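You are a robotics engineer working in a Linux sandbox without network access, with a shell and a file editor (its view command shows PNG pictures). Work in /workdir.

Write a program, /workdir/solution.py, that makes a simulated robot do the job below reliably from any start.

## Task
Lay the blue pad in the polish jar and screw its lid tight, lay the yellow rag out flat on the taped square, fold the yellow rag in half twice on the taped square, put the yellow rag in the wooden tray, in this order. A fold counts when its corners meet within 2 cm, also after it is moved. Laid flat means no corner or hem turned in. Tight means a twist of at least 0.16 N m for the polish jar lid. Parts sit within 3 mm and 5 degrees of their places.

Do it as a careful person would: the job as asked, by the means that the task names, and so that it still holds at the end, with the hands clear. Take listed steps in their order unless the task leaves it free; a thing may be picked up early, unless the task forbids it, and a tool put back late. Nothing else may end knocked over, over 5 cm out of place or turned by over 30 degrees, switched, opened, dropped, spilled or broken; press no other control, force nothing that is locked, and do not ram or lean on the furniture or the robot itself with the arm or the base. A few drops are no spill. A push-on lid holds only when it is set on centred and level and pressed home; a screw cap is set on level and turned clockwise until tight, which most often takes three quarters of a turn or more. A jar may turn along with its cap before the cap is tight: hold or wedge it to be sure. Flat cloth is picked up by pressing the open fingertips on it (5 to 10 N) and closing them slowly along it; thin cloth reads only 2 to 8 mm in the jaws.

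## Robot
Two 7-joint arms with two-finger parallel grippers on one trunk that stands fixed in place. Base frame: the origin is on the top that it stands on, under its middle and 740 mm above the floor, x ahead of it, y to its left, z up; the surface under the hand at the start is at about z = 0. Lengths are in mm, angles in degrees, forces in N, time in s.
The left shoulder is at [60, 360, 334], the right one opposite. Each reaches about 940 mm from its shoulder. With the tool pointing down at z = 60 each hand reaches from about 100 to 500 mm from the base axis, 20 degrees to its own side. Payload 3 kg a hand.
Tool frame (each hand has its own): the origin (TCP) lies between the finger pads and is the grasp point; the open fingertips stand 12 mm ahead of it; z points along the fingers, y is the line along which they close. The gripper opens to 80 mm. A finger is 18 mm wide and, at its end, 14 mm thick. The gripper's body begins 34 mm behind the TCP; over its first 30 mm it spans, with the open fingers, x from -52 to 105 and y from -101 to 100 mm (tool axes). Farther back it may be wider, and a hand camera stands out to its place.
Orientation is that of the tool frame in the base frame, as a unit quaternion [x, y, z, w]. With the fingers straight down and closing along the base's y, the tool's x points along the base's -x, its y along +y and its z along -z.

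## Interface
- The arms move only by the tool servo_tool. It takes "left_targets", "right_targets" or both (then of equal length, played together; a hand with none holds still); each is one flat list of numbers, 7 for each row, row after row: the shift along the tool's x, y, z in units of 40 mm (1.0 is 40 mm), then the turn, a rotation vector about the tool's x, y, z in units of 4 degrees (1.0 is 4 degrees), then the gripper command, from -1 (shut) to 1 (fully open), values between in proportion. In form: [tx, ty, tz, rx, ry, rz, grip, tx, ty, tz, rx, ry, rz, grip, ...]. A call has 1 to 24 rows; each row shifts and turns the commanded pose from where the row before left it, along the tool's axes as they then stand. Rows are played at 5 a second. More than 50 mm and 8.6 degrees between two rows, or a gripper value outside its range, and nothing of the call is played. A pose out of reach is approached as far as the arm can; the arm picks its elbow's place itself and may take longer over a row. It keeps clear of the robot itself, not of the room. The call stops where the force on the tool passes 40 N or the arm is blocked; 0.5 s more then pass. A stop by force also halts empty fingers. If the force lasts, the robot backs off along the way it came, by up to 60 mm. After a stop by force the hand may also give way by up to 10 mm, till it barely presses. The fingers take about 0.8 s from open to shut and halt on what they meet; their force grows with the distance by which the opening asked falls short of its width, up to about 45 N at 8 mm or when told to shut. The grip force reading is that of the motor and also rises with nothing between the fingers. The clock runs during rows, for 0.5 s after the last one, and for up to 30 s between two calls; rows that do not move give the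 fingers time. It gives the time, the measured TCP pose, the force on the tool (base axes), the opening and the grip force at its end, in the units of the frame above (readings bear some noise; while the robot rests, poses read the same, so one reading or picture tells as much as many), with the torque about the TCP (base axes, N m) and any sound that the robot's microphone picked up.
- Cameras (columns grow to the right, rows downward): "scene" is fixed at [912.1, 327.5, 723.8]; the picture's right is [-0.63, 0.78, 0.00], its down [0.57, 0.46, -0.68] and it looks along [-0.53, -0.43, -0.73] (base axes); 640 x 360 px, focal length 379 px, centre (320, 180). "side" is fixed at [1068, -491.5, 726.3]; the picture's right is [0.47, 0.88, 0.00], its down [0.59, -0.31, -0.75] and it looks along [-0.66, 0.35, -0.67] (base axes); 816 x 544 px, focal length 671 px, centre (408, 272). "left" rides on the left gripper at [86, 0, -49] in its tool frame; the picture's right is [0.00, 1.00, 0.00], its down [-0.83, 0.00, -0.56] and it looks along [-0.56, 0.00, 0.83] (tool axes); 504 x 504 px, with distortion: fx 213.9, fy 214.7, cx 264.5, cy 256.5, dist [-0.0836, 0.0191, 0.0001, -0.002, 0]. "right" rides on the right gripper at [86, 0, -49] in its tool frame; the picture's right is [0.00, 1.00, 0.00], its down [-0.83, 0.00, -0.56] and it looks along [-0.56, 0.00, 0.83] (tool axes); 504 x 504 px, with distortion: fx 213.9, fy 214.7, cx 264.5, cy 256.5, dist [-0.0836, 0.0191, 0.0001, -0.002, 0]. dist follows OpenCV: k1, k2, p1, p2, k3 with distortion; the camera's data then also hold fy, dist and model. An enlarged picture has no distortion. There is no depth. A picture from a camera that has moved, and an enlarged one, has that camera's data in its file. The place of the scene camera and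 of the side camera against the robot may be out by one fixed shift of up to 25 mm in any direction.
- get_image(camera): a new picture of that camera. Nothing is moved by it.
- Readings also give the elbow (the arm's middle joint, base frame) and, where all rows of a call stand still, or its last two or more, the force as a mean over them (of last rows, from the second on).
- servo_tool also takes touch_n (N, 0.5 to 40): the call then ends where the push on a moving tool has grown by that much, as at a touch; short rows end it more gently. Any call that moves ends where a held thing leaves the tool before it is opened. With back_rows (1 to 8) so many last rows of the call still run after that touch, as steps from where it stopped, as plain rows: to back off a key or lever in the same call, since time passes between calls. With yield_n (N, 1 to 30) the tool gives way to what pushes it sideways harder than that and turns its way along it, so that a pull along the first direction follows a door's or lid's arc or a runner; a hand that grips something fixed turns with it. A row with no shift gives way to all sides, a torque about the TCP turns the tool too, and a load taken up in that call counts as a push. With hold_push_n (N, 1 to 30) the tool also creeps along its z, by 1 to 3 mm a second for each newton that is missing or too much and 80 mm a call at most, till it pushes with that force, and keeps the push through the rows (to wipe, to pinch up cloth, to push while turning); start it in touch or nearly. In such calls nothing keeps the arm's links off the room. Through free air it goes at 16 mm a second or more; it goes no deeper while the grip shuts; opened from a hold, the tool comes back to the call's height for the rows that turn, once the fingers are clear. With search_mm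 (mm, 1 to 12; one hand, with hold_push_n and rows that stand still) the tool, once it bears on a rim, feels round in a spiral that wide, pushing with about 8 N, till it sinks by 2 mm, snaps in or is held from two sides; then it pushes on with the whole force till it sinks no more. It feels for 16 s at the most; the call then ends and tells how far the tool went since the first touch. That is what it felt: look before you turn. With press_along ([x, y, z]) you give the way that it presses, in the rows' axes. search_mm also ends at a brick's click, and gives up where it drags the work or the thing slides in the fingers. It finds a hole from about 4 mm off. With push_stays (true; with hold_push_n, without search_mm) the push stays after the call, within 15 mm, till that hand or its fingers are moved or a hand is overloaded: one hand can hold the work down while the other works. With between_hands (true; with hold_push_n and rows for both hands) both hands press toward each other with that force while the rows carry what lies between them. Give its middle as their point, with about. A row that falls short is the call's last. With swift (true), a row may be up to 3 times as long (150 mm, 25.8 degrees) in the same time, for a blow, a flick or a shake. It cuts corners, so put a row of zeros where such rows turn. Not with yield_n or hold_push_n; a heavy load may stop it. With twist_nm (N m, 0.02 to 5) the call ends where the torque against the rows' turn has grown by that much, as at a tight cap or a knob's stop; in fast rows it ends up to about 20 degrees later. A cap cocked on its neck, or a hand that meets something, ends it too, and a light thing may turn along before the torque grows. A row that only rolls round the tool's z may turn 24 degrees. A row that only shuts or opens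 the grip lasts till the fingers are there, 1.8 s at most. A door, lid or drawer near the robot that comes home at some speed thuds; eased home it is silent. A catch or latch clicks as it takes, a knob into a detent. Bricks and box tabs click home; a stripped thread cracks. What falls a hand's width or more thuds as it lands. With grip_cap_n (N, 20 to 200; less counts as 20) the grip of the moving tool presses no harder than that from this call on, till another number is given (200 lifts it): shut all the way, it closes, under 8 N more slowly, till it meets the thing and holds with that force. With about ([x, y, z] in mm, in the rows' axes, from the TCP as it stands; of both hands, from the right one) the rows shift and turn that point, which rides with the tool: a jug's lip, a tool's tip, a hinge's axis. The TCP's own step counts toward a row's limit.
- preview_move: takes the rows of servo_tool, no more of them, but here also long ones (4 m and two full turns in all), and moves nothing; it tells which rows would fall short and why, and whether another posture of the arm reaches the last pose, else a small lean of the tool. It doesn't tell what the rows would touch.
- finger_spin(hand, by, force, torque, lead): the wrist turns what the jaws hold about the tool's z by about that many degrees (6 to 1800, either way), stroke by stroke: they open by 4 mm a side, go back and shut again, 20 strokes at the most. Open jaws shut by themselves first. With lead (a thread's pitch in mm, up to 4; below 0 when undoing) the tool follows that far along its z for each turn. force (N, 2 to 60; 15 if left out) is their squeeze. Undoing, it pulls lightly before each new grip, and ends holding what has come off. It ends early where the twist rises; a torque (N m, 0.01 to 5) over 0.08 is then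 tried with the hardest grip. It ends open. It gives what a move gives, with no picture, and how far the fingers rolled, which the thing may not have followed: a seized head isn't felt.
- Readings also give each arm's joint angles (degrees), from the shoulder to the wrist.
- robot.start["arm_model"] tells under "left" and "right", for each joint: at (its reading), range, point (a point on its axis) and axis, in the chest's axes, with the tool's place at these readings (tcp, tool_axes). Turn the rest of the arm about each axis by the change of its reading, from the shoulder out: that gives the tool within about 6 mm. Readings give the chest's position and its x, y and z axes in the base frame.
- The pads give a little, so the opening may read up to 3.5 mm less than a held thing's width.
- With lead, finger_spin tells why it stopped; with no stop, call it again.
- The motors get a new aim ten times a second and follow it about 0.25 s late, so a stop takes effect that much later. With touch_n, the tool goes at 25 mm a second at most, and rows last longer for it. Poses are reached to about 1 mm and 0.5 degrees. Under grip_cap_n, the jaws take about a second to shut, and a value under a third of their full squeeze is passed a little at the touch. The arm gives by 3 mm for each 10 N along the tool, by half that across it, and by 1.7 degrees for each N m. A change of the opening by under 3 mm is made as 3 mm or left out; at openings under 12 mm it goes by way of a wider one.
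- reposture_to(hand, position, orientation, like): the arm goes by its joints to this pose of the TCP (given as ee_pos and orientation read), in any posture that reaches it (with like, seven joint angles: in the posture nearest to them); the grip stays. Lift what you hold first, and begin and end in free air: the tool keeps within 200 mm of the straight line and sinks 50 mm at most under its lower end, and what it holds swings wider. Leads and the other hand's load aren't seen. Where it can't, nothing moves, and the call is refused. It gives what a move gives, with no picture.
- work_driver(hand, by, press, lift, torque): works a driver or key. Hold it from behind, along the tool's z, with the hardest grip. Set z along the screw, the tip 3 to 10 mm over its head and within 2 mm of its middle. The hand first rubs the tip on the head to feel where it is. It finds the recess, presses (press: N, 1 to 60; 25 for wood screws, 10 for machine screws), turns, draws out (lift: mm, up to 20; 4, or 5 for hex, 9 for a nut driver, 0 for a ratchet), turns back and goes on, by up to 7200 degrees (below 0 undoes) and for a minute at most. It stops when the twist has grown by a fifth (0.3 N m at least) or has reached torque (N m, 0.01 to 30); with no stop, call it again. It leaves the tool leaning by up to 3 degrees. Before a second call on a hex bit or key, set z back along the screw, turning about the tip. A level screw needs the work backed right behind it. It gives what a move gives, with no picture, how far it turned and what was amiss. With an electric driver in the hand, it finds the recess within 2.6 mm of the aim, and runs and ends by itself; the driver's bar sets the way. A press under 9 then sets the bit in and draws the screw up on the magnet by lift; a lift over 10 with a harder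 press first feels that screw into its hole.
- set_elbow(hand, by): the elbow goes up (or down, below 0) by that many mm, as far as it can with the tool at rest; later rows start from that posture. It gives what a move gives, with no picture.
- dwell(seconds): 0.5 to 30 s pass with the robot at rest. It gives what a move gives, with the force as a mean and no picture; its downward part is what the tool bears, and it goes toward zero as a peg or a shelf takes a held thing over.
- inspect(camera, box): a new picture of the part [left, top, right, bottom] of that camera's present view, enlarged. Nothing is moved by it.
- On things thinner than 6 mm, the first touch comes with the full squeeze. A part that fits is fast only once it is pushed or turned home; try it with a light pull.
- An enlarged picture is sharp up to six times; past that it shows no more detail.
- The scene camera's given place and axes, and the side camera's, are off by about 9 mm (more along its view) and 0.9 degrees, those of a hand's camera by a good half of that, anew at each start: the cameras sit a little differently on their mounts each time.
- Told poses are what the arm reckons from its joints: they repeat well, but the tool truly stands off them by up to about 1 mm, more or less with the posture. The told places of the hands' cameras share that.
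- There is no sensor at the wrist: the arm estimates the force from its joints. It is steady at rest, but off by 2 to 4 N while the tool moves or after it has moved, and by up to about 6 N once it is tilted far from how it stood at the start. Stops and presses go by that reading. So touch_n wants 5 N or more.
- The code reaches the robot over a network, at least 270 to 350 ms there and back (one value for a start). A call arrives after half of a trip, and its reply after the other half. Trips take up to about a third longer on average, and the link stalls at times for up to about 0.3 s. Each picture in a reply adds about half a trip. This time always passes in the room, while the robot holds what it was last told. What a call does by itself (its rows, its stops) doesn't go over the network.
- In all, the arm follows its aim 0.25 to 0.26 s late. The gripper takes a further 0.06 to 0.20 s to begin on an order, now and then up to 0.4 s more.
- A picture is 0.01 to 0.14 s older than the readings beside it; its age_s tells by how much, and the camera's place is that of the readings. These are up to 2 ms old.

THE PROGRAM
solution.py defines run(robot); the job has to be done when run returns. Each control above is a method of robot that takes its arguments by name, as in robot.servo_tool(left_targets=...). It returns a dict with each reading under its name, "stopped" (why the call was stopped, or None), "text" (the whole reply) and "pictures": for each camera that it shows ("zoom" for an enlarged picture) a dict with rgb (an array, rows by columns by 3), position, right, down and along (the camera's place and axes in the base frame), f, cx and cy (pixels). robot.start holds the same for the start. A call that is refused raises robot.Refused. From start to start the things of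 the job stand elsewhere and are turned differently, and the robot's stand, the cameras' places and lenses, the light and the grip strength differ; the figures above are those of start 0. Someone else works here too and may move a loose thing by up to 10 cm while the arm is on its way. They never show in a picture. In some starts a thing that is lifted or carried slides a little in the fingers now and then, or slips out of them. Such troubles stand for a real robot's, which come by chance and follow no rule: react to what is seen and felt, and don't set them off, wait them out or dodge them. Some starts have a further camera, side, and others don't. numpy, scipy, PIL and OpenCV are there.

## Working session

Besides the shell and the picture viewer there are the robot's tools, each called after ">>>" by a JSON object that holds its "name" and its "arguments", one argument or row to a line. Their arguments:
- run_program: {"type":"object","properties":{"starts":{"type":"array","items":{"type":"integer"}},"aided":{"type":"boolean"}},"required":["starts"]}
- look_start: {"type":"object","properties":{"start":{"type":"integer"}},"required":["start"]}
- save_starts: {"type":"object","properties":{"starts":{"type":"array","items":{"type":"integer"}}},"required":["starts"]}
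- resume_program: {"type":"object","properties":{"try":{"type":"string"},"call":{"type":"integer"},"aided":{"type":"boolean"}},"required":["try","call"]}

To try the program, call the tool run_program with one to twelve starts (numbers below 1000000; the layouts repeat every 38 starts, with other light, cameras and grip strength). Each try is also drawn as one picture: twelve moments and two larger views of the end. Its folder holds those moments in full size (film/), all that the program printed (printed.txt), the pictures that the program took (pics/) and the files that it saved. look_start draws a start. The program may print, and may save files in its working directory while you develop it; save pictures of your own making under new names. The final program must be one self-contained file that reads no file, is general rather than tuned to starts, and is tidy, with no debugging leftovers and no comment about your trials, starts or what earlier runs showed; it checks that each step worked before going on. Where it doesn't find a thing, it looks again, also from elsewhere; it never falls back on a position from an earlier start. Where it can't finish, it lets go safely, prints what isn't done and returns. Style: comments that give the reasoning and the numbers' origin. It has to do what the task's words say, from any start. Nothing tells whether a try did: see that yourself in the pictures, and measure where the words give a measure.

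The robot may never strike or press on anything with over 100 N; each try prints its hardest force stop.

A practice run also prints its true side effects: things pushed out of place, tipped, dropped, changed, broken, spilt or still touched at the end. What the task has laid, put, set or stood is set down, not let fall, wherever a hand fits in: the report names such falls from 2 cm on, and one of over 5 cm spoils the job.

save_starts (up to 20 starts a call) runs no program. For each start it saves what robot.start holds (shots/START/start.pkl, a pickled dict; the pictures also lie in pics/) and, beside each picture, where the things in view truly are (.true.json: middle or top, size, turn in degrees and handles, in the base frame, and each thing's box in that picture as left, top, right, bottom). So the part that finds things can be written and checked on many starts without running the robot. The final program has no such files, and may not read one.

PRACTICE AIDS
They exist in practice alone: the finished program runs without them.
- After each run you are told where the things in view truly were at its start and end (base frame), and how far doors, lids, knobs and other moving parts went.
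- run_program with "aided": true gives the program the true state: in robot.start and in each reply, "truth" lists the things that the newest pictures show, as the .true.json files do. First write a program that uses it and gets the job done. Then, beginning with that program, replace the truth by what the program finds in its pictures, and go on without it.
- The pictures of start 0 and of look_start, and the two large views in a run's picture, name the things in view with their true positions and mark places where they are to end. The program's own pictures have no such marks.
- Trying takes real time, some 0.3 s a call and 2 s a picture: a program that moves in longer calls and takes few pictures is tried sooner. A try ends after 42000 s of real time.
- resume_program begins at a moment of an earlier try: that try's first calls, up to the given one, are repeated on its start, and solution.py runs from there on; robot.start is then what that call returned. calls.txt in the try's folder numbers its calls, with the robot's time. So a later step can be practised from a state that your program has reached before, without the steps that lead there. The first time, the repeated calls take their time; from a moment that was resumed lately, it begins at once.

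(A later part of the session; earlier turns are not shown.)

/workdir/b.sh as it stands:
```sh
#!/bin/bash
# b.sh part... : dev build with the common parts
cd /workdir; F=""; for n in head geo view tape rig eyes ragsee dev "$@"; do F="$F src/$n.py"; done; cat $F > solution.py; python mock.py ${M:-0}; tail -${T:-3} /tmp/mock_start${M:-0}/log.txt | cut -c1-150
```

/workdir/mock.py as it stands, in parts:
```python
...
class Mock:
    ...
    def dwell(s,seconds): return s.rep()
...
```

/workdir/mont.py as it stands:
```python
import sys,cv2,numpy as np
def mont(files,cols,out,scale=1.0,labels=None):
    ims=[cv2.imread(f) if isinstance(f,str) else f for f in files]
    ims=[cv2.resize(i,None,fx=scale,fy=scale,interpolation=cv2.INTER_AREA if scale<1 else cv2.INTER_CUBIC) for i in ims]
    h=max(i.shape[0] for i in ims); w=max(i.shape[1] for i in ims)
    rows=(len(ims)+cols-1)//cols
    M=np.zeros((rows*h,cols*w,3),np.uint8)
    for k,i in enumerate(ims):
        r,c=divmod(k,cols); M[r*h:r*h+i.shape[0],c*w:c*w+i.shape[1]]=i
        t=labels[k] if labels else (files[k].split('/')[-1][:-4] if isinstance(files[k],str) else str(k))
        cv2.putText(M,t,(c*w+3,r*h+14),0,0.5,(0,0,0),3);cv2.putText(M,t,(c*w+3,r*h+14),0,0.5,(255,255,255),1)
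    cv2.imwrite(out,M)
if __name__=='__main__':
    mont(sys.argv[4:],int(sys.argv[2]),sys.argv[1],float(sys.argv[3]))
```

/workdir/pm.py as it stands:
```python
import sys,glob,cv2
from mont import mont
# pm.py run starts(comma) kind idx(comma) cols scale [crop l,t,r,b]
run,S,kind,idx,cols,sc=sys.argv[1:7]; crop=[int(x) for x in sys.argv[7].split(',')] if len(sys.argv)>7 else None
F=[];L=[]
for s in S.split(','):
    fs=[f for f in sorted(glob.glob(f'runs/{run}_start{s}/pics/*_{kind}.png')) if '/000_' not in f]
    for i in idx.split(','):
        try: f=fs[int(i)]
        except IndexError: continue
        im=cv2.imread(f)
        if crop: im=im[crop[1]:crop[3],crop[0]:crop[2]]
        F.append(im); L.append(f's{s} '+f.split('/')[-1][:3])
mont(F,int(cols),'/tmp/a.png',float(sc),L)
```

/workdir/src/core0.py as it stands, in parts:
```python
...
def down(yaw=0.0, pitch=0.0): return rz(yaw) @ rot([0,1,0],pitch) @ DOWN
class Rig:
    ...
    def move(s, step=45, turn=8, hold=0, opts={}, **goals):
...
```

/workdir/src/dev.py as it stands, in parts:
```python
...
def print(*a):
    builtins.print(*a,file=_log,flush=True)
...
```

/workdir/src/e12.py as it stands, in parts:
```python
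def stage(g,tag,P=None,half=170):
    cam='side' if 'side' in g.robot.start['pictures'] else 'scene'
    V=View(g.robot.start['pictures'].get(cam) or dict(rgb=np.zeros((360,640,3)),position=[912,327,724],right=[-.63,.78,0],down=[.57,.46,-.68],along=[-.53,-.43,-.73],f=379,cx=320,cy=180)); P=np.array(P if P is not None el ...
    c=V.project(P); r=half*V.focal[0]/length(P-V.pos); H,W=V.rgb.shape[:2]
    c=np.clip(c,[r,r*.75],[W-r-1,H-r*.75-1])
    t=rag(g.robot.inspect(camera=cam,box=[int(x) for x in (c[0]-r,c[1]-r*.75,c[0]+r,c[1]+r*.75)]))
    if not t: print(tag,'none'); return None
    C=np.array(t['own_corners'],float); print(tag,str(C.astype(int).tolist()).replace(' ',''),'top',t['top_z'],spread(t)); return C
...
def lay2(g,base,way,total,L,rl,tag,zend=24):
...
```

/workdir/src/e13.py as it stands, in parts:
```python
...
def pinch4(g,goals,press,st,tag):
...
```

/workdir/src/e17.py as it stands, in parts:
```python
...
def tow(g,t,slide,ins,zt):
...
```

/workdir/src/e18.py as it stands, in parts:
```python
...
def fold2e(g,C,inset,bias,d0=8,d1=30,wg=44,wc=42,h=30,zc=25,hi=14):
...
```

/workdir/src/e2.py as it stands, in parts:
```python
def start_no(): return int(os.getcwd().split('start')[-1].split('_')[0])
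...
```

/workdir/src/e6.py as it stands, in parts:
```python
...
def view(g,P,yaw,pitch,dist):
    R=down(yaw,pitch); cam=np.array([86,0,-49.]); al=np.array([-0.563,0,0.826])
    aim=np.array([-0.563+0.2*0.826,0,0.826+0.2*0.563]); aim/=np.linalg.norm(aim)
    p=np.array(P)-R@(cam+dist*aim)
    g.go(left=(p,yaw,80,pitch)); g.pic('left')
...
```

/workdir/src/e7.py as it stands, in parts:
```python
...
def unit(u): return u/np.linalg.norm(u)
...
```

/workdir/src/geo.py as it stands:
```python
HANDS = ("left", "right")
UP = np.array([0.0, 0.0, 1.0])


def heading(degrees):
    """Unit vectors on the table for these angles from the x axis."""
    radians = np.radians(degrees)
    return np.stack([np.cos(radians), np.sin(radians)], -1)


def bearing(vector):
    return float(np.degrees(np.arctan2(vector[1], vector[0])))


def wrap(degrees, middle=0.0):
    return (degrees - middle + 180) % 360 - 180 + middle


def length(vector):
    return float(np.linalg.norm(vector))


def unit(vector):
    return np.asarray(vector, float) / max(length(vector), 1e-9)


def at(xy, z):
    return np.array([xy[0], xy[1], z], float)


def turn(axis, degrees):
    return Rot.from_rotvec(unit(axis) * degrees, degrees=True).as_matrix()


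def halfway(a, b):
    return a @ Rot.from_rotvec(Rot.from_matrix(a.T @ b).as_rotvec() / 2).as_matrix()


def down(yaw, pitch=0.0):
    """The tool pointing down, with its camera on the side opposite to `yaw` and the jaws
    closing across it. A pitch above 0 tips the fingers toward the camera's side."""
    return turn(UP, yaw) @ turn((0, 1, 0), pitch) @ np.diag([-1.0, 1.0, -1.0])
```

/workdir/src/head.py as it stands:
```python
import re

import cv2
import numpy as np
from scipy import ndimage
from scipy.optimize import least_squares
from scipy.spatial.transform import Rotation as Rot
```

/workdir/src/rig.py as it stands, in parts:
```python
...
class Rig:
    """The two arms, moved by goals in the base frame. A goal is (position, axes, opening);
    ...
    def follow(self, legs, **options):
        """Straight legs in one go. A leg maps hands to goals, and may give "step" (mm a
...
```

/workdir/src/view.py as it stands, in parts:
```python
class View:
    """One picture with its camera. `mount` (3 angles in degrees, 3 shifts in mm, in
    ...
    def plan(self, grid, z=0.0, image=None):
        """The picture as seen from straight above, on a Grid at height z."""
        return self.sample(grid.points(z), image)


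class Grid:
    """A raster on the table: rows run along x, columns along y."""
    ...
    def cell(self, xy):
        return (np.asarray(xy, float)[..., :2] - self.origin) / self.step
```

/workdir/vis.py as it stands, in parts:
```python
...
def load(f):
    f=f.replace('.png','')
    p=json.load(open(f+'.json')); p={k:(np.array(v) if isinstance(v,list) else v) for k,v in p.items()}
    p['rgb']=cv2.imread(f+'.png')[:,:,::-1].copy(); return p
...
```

```bash
cd /workdir; for r in 030 031 032; do echo "## $r"; for s in 0 1 2 3 4 5 6 7 8 10 13 14; do grep -E "P0 down|P0 held|^FLAT|P1 held" runs/${r}_start$s/log.txt | sed 's/, /,/g; s/   P0 down//; s/   P0 held//; s/   P1 held/ P1/; s/ top.*//' | tr '\n' '|' | cut -c1-210; echo; done; done; python - <<'E'
import json
for r in ('032_start2','033_start2'):
    d=json.load(open(f'/workdir/runs/{r}/pics/000_left.json')); print(r,{k:v for k,v in d.items() if k in('position','f')})
E
```

```text
## 030
 r z-0.1 F2.4 l z-0.3 F3.3| r w2.8 l w3.6|FLAT [[669,-312,1],[655,22,1],[290,9,10],[301,-315,4]]| P1 l w2.4 r w2.4|

 r z0.6 F2.5 l z-0.6 F4.2| r w2.8 l w3.2|FLAT [[669,-312,1],[658,20,1],[296,20,1],[295,-309,5]]| P1 l w2.4 r w2.4|

 r z-0.1 F-2.0 l z-0.7 F4.2| r w2.3 l w3.1|FLAT [[670,-312,1],[657,19,1],[291,10,1],[303,-317,11]]| P1 l w2.3 r w2.3|

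 r z0.1 F2.7 l z0.1 F2.3| r w2.4 l w3.3|FLAT [[670,-290,1],[597,17,1],[303,14,17],[298,-310,6]]| P1 l w3.0 r w6.3| P1 r w2.4|

 r z-0.2 F4.9 l z-0.4 F1.0| r w2.4 l w2.0|FLAT [[665,-328,1],[676,4,1],[306,24,1],[295,-304,4]]| P1 l w2.4 r w2.4|

 r z0.1 F0.3 l z0.2 F5.0| r z-0.5 F9.4 l z-0.1 F5.6| r z0.0 F1.0 l z0.3 F5.2| r w2.8 l w3.1|FLAT [[658,-318,1],[652,14,1],[292,8,20],[283,-301,1]]| P1 l w3.1 r w2.5|

 r z-0.2 F2.2 l z0.2 F5.6| r w2.5 l w2.5|FLAT [[665,-320,1],[668,11,1],[297,19,7],[293,-305,8]]| P1 l w2.5 r w2.5|

 r z-0.3 F0.4 l z-0.4 F3.2| r w2.8 l w3.4|FLAT [[670,-310,1],[655,22,1],[291,14,1],[299,-314,7]]| P1 l w2.7 r w2.7|

 r z-0.2 F2.4 l z-0.2 F4.7| r w2.8 l w3.1|FLAT [[667,-299,1],[648,32,1],[289,19,12],[292,-301,7]]| P1 l w2.5 r w2.5|

 r z-0.2 F2.6 l z-0.5 F2.5| r w2.8 l w9.3|FLAT [[668,-303,1],[650,28,1],[283,9,1],[298,-311,9]]| P1 l w2.5 r w2.5|

 r z-0.5 F5.3 l z-0.3 F3.3| r w3.1 l w8.1|FLAT [[666,-298,1],[647,32,1],[292,26,11],[290,-295,10]]| P1 l w2.5 r w2.5|

 r z-0.1 F2.4 l z-0.3 F-0.5| r w3.0 l w3.3|FLAT [[666,-296,1],[648,34,1],[308,19,17],[294,-304,3]]| P1 l w2.6 r w2.6|

## 031
 r z-0.2 F2.7 l z-0.5 F4.1| r w2.8 l w3.2|FLAT [[665,-312,1],[655,20,1],[295,8,20],[293,-307,3]]| P1 l w2.2 r w2.4|

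 r z0.0 F2.8 l z-0.3 F1.3| r z-0.4 F4.0 l z0.1 F-0.1| r w3.2 l w3.6|FLAT [[667,-308,1],[649,22,1],[282,11,1],[298,-316,10]]| P1 l w2.4 r w3.2|

 r z-0.2 F0.0 l z-0.7 F4.0| r w2.7 l w3.1|FLAT [[667,-314,1],[661,19,1],[293,14,1],[301,-311,1]]| P1 l w2.3 r w2.3|

 r z0.1 F2.3 l z0.1 F2.8| r w2.7 l w3.6|FLAT [[665,-326,1],[679,6,1],[306,20,1],[295,-307,3]]| P1 l w2.4 r w2.4|

 r z-0.3 F4.9 l z-0.4 F0.6| r w2.7 l w2.0|FLAT [[665,-330,1],[678,3,1],[308,21,5],[295,-306,4]]| P1 l w2.4 r w2.7|

 r z0.4 F-0.7 l z0.2 F5.9| r w3.1 l w3.1|FLAT [[667,-300,1],[640,30,1],[290,13,16],[295,-308,7]]| P1 l w2.5 r w2.5|

 r z-0.3 F4.8 l z0.1 F5.4| r w2.8 l w3.1|FLAT [[668,-321,1],[662,12,1],[295,16,3],[295,-312,4]]| P1 l w2.5 r w2.5|

 r z-0.3 F1.7 l z-0.4 F3.1| r w2.8 l w9.9|FLAT [[668,-311,1],[654,22,1],[293,16,1],[296,-313,4]]| P1 l w2.7 r w2.7|

 r z-0.2 F2.0 l z-0.3 F5.9| r w2.8 l w4.0|FLAT [[668,-300,1],[643,31,1],[281,15,1],[296,-313,3]]| P1 l w2.5 r w2.5|

 r z-0.4 F3.3 l z-0.4 F4.1| r w0.0 l w4.0| r z-0.6 F2.1| r w4.0|FLAT [[647,-330,1],[652,-1,1],[292,1,18],[298,-301,24]]| P1 l w2.2 r w2.5|

 r z-0.3 F2.9 l z-0.3 F4.1| r w2.5 l w8.1|FLAT [[668,-302,1],[649,28,1],[283,11,1],[297,-316,5]]| P1 l w2.5 r w2.5|

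 r z0.2 F3.8 l z-0.2 F-0.7| r z-0.1 F3.0 l z-0.3 F0.7| r w3.0 l w4.1|FLAT [[666,-312,1],[654,19,1],[294,16,14],[292,-308,5]]| P1 l w2.6 r w2.6|

## 032
 r z-0.4 F1.8 l z-0.4 F5.1| r w2.8 l w5.6|FLAT [[668,-314,1],[661,18,1],[294,18,8],[295,-306,4]]| P1 l w2.4 r w2.4|

 r z-0.2 F6.5 l z-0.3 F1.3| r z-0.2 F2.0 l z0.3 F0.9| r w3.2 l w9.2|FLAT [[669,-309,1],[653,23,1],[287,9,1],[301,-317,4]]| P1 l w2.4 r w2.4|

 r z-0.2 F2.8 l z-0.7 F5.1| r w2.7 l w3.5|FLAT [[676,-302,1],[652,31,1],[292,17,12],[304,-307,1]]| P1 l w2.3 r w2.3|

 r z0.3 F0.5 l z0.0 F2.4| r w3.0 l w3.0|FLAT [[668,-315,1],[660,18,1],[292,12,2],[300,-315,7]]| P1 l w2.4 r w2.4|

 r z-0.2 F4.9 l z-0.4 F1.0| r w2.4 l w2.0|FLAT [[664,-329,1],[676,4,1],[305,23,1],[294,-306,3]]| P1 l w2.7 r w2.4|

 r z0.4 F-0.7 l z0.2 F5.9| r w2.8 l w3.1|FLAT [[668,-312,1],[663,19,1],[292,18,4],[296,-312,5]]| P1 l w2.8 r w2.5|

 r z-0.2 F3.8 l z0.1 F6.1| r w2.8 l w3.1|FLAT [[666,-329,1],[677,3,1],[305,23,1],[293,-306,3]]| P1 l w2.2 r w2.5|

 r z-0.3 F1.7 l z-0.4 F3.1| r w2.8 l w9.7|FLAT [[667,-310,1],[654,22,1],[292,15,1],[298,-313,4]]| P1 l w2.7 r w2.7|

 r z-0.5 F2.2 l z-0.3 F6.3| r w2.8 l w4.0|FLAT [[667,-326,1],[676,5,1],[303,15,1],[297,-313,6]]| P1 l w2.8 r w2.5|

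 r z-0.2 F3.1 l z-0.4 F2.9| r z0.9 F0.3 l z0.1 F0.9| r w3.1 l w3.7|FLAT [[648,-328,1],[654,5,2],[289,0,18],[277,-305,1]]| P1 l w0.0 r w2.5| P1 l w1.9|

 r z-0.5 F4.9 l z-0.4 F3.5| r w2.5 l w3.8|FLAT [[667,-307,1],[650,24,1],[284,18,1],[295,-309,5]]| P1 l w2.3 r w2.5|

 r z-0.1 F2.8 l z-0.2 F-0.8| r z-0.2 F3.4 l z0.0 F-1.1| r w3.0 l w3.3|FLAT [[668,-311,1],[658,21,1],[297,21,12],[295,-308,5]]| P1 l w2.6 r w2.6|

032_start2 {'position': [467.3, 108.5, 341.6], 'f': 213.9}
033_start2 {'position': [467.3, 108.5, 341.6], 'f': 213.9}
```

View /workdir/runs/033_start2/film.png

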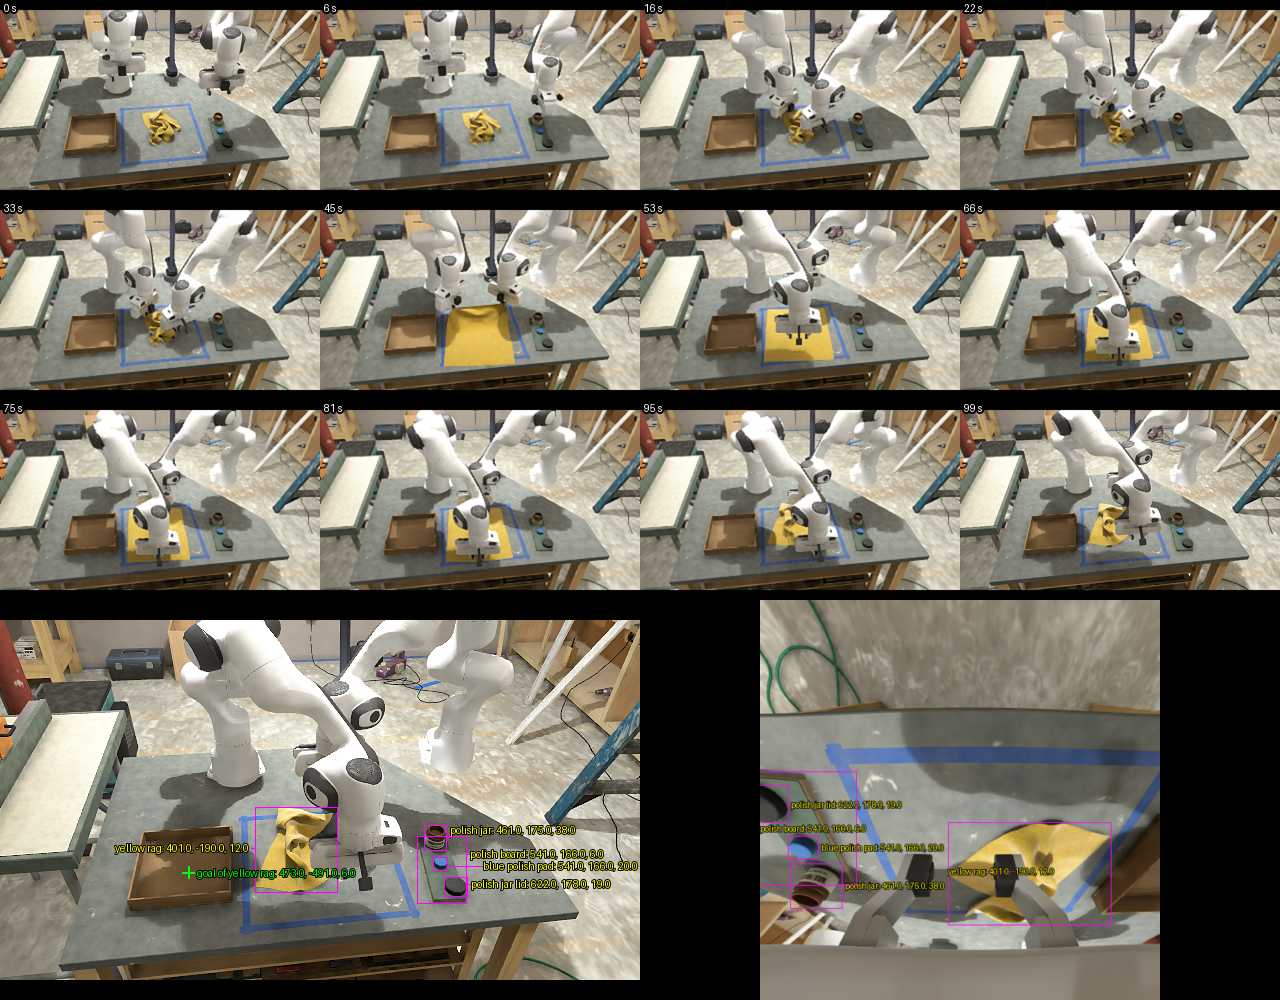

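```bash
cd /workdir; for s in 0 1 2 3 4 5 6 7 8 10 13 14; do for r in 031 032 033; do grep -E "P1 down|P1 held|PC down|PC held" runs/${r}_start$s/log.txt | sed 's/, /,/g; s/   P1 down//; s/   PC down/ PC/; s/   P. held//' | tr '\n' '|' | cut -c1-200; echo; done; echo; done; cat runs/033_start2/pics/033_zoom.json; python pm.py 033 0,2,4,5 zoom 3 4 0.6
```

```text
 l z-0.1 F7.2 r z-0.2 F4.7| l w2.2 r w2.4| PC l z0.3 F7.8| l w4.2|

 l z0.1 F6.9 r z-0.2 F4.8| l w2.4 r w2.4| PC l z0.1 F6.7| l w1.8|

 l z-0.1 F2.8 r z0.5 F1.7| l w0.0 r w0.0| l z-0.2 F4.0 r z0.2 F0.3| l w1.6 r w0.0| l z-0.4 F7.9 r z-0.1 F3.4| l w2.4 r w1.6|


 l z-0.1 F4.8 r z-0.2 F6.7| l w2.4 r w3.2| PC l z0.2 F5.2| l w1.6|

 l z-0.1 F4.6 r z-0.3 F6.4| l w2.4 r w2.4| PC l z-0.1 F4.6| l w2.0|

 l z-0.2 F5.1 r z0.1 F4.0| l w2.4 r w2.4| PC l z0.0 F4.4| l w1.6|


 l z-0.2 F8.7 r z-0.2 F1.2| l w2.3 r w2.3| PC l z0.3 F9.6| l w3.1|

 l z-0.1 F7.9 r z-0.2 F0.4| l w2.3 r w2.3| PC l z0.2 F6.6| l w1.6|

 l z-0.2 F3.8 r z0.0 F1.7| l w2.3 r w0.0| r z-0.1 F1.4| r w0.0| r z-0.3 F5.1| r w0.0|


 l z0.4 F4.1 r z0.9 F5.6| l w2.4 r w2.4| PC l z0.5 F5.4| l w5.7|

 l z0.3 F2.9 r z1.0 F5.1| l w2.4 r w2.4| PC l z0.3 F3.9| l w1.5|

 l z0.4 F0.3 r z0.9 F9.3| l w0.0 r w2.4| l z0.1 F1.6| l w0.0| l z-1.7 F0.8| l w0.0|


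 l z-0.3 F5.5 r z-0.3 F4.5| l w2.4 r w2.7| PC l z0.2 F3.7| l w1.4|

 l z-0.3 F4.7 r z-0.3 F5.7| l w2.7 r w2.4| PC l z0.3 F4.8| l w4.1|

 l z-1.5 F2.4 r z-0.1 F4.4| l w0.0 r w2.4| l z-1.8 F2.4| l w0.0| l z-1.8 F4.9| l w0.0|


 l z0.2 F7.4 r z-0.2 F2.1| l w2.5 r w2.5| PC l z0.6 F4.8| l w13.2|

 l z-0.0 F7.6 r z-0.0 F3.2| l w2.8 r w2.5| PC l z0.3 F3.1| l w2.8|

 l z-0.3 F9.1 r z-0.3 F3.8| l w0.0 r w0.0| l z-0.4 F12.0 r z-0.3 F4.5| l w3.4 r w0.0| l z0.0 F10.2 r z-0.4 F6.3| l w4.5 r w2.8|


 l z0.3 F9.6 r z-0.4 F6.8| l w2.5 r w2.5| PC l z1.0 F8.0| l w3.1|

 l z0.2 F8.9 r z-0.2 F6.3| l w2.2 r w2.5| PC l z0.7 F7.9| l w1.9|

 l z0.5 F8.4 r z-0.4 F7.0| l w2.8 r w2.5| PC l z0.6 F7.3| l w2.5|


 l z-0.3 F4.0 r z-0.3 F3.3| l w2.7 r w2.7| PC l z0.2 F4.5| l w2.7|

 l z0.0 F5.7 r z-0.3 F3.6| l w2.7 r w2.7| PC l z-0.2 F3.2| l w2.0|

 l z0.1 F3.7 r z-0.1 F2.5| l w2.7 r w2.7| PC l z0.1 F1.3| l w0.0|


 l z-0.1 F6.5 r z-0.7 F4.7| l w2.5 r w2.5| PC l z0.2 F5.3| l w6.2|

 l z-0.2 F6.2 r z-0.5 F3.9| l w2.8 r w2.5| PC l z-0.1 F3.9| l w2.5|

 l z-0.2 F7.1 r z-0.4 F4.7| l w2.5 r w2.5| PC l z-1.9 F1.9| l w0.0|


 l z-0.4 F6.1 r z-0.4 F3.1| l w2.2 r w2.5| PC l z-0.4 F4.1| l w5.3|

 l z-0.3 F3.6 r z-0.1 F0.3| l w0.0 r w2.5| l z-0.2 F3.9| l w1.9|

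 l z-0.2 F4.3 r z-0.1 F0.0| l w2.5 r w2.5| PC l z0.2 F4.4| l w0.0|


 l z-0.3 F5.3 r z-0.2 F4.2| l w2.5 r w2.5| PC l z0.2 F6.1| l w1.6|

 l z-0.3 F5.9 r z-0.3 F5.3| l w2.3 r w2.5| PC l z-0.1 F4.1| l w2.9|

 l z-0.3 F5.7 r z-0.3 F4.4| l w2.3 r w2.5| PC l z0.3 F3.8| l w0.0|


 l z-0.5 F2.9 r z-0.2 F5.0| l w2.6 r w2.6| PC l z-0.1 F3.4| l w12.9|

 l z-0.5 F1.2 r z-0.1 F4.5| l w2.6 r w2.6| PC l z-0.5 F0.8| l w1.5|

 l z-0.4 F4.3 r z0.2 F4.6| l w2.2 r w1.9|


{"position": [1619.8, 189.6, 1240.8], "right": [-0.2643, 0.9644, 0.0], "down": [0.6444, 0.1766, -0.7441], "along": [-0.7176, -0.1967, -0.6681], "f": 2258.5, "cx": 430.7, "cy": 157.2, "age_s": 0.108}
```

View /tmp/a.png

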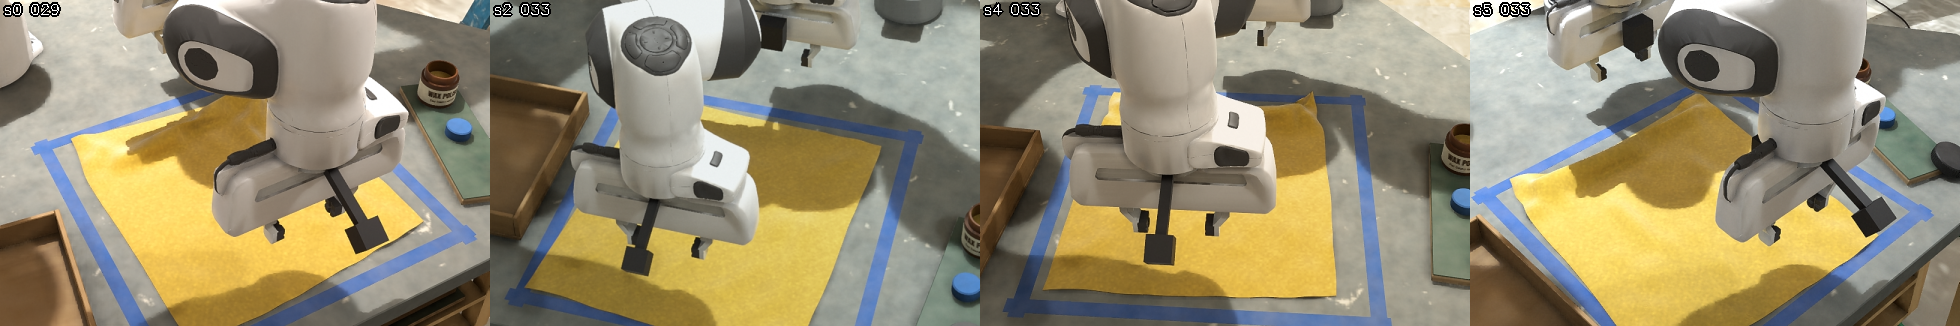

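```bash
cd /workdir; for r in 024 025 026 027 028 029 030 031 032 033; do echo -n "$r: "; for f in runs/${r}_start*/log.txt; do s=${f%/log.txt}; s=${s##*start}; grep -E "cut .*force" $f | sed -E "s/ *cut ([0-9]+) stopped in row ([0-9]+) \((.).*/s$s:t\1r\2\3/" | tr '\n' ' '; done; echo; done; python - <<'E'
import sys; sys.path.insert(0,'/workdir')
from PIL import Image
import json,numpy as np,cv2
exec(open('/workdir/src/head.py').read()+open('/workdir/src/geo.py').read()+open('/workdir/src/view.py').read())
import pickle
S=pickle.load(open('/workdir/shots/0/start.pkl','rb'))
out=[]
for cam in('right','side'):
    V=View(S['pictures'][cam]); G=Grid((460,-135),170,0.5); P=V.plan(G,5)[::-1,::-1].clip(0,255).astype('u1').copy()
    for p in [(334,-226),(496,-42),(579,-167),(546,-86),(326,-182),(378,-234)]:
        c=G.cell(p); cv2.circle(P,(int(G.shape[1]-1-c[1]),int(G.shape[0]-1-c[0])),4,(255,0,0),1)
    out.append(P)
Image.fromarray(np.hstack(out)).save('/tmp/a.png')
E
```

```text
024: 
025: 
026: 
027: s5:t11r2r 
028: s14:t10r1r s2:t17r4r s5:t12r4r 
029: 
030: s5:t12r3r s5:t20r4r 
031: s1:t10r7r s14:t10r7r 
032: s1:t10r7r s10:t30r3r s14:t10r7r 
033: s10:t19r7r s14:t20r2r s2:t20r2r s3:t21r3r s3:t26r1r s3:t33r3r s3:t39r8r s3:t43r7r s3:t48r7r s3:t56r9r s3:t61r8r s3:t65r7r s4:t22r5r s5:t24r7r s6:t29r3r s7:t20r7r 
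```

View /tmp/a.png

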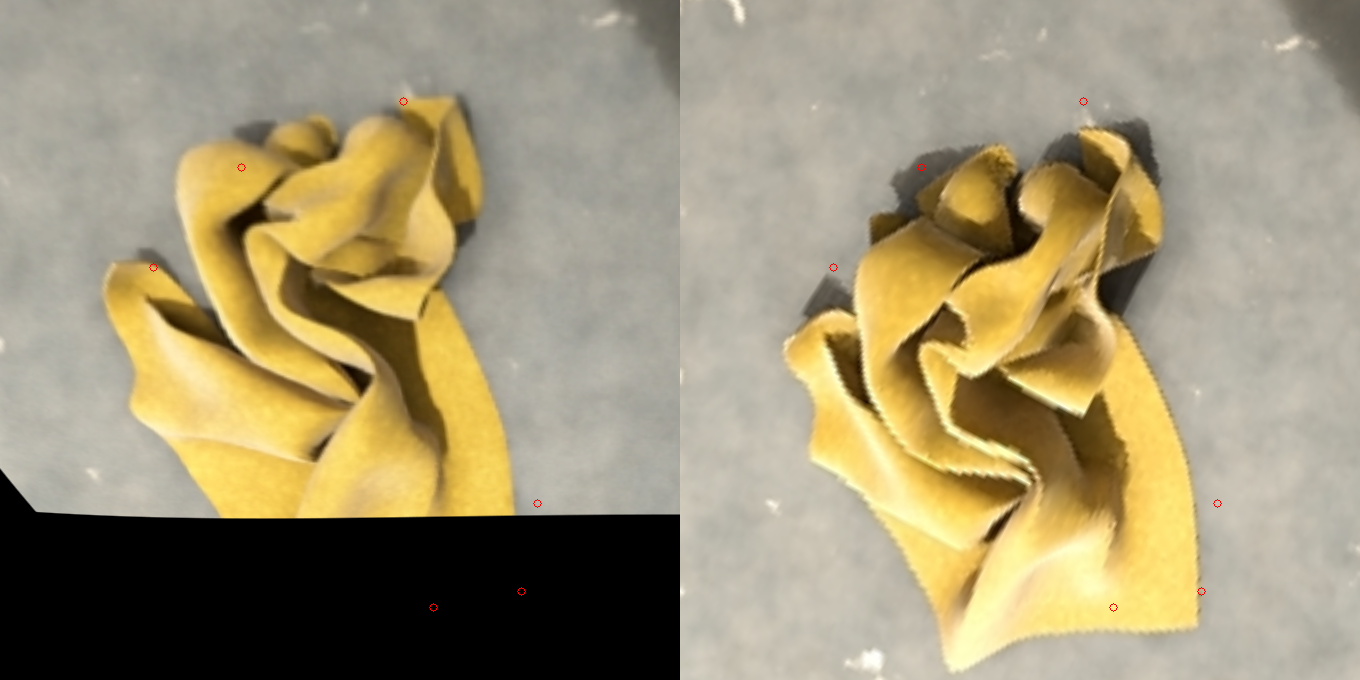

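```bash
cd /workdir; cat > src/e19.py <<'E'
def flatten3(g,var,zr=60):
    c=np.array([334,-226.]); d=np.array([1,1])/2**.5
    p,yaw,w,iy=[(c+36*d,45,44,25),(c+45*d,45,56,32),(c+12*d,45,60,9),(c+[42,13],90,48,13)][var]; sep=298-iy
    g.move(left=(at([500,60],200),down(-160),60),right=(at([380,-240],200),down(yaw),w))
    pinch4(g,{'right':(p,yaw,0,w,None),'left':(np.array([484,-48.]),-160,0,60,None)},3.5,8,'P0')
    both=lambda x,z,tilt=0,**kw: dict(right=(np.array([x,-140-sep/2+(iy-18)/2,z]),turn((0,1,0),-tilt)@down(yaw)),left=(np.array([x,-140+sep/2+(iy-18)/2,z]),turn((0,1,0),-tilt)@down(-45)),**kw)
    assert g.follow([dict(right=(g.aim['right'][0]+[15,0,50],),left=(g.aim['left'][0]+[0,0,50],),step=25),dict(right=(at([600,-265],370),down(yaw)),left=(at([600,-15],370),down(-45)),step=35),both(600,370,step=10),
      both(750,370,25,step=30,rest=2),both(750,300,25,step=25,rest=1),both(640,290,step=25),both(374,zr+20,step=30),both(352,zr,step=10)])
    g.follow([dict(right=(None,None,60),left=(None,None,60),rest=3),dict(right=(g.aim['right'][0]+[40,0,60],),left=(g.aim['left'][0]+[0,0,60],)),
       dict(right=(at([330,-290],120),down(0),0),left=(at([330,10],120),down(0),0))])
    C=stage(g,'ROUGH',half=270)[:,:2]; S=np.array([480,-140.])
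    P={'left':C[2]+[22,-22],'right':C[3]+[22,22]}; Q={'left':S+[-188+22,166-22+3],'right':S+[-188+22,-166+22-3]}
    leg=lambda X,z,**k:dict({h:(at(X[h],z),) for h in HANDS},**k)
    g.follow([leg(P,60),leg(P,24,step=15),leg(P,16,step=4),leg(P,12.3,step=1.5),leg(Q,12.3,step=5,rest=1),leg(Q,20,step=4),leg(Q,70)])
    g.follow([dict(right=(at([520,-300],200),down(110),50),left=(at([330,20],200),down(0),50)),dict(right=(at([650,-160],120),down(180)),left=(at([300,-120],120),down(0)))])
    return stage(g,'FLAT',half=270)
def foldC(g,C,w1,sh=0,roll=0):
    C=C[:,:2]; n=(C[2]+C[3])/2; f=(C[0]+C[1])/2; u=unit(f-n); v=np.array([-u[1],u[0]]); a=bearing(u); n=n+14*u+sh*v; f=f-14*u+sh*v
    pinch4(g,{'left':(n,a,0,w1,None),'right':(f,a+180,0,w1,None)},6,8,'P1')
    hf=length(f-n)/2; m=np.array([480,-90.])
    g.follow([dict(right=(at(f,200),),left=(at(n,200),),step=25),dict(right=(at([480+hf,-140],200),down(180)),left=(at([480-hf,-140],200),down(0)),step=25)])
    return lay2(g,{'right':(m+[hf,0],down(180),0),'left':(m-[hf,0],down(0),0)},np.array([0,1.]),230,173-(w1-40)/3,roll,'F1',22)
E
cat > src/m25.py <<'E'
def main(robot):
    g=Rig(robot); s=start_no()
    k=[0,1,2,3,4,5,6,7,8,10,13,14].index(s); V=k%4; w1=(48,56)[k//6]; sh=(0,-3,3)[k%3]; wc=(48,56)[k//2%2]; bias=(0,3,-3)[k//4]
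    print('VAR',V,'w1',w1,'sh',sh,'wc',wc,'bias',bias)
    robot.dwell(seconds=10)
    C=foldC(g,flatten3(g,V),w1,sh)[:,:2]
    if max(length(C[0]-C[1]),length(C[2]-C[3]))>30: return
    u=unit(C[0]+C[1]-C[2]-C[3])
    t=fold2e(g,C,9,bias+((C[0]+C[3]-C[1]-C[2])@u)/4,wc=wc)
    if np.ptp(np.array(t['own_corners'])[:,:2],axis=0).max()<70 or 'mock' in os.getcwd(): tow(g,t,0,44,80)
E
./b.sh e10 e12 e13 e14 e15 e17 e18 e19 m25
```

```text
mock ok 58 calls 121 s
  P3 w 3.0 u[-1,0,-352,-353] v[-5,0,74,69] max 360
  wall [[660,-200,1],[660,-195,1],[300,-195,1],[300,-200,1]] top 62.0 [5, 5, 360, 360, 360, 360]
  TRAY u[5,0,44,49] v[1,0,-357,-357] max 360 [[-316,77]] [1.0, 1.0, 1.0, 1.0]
```

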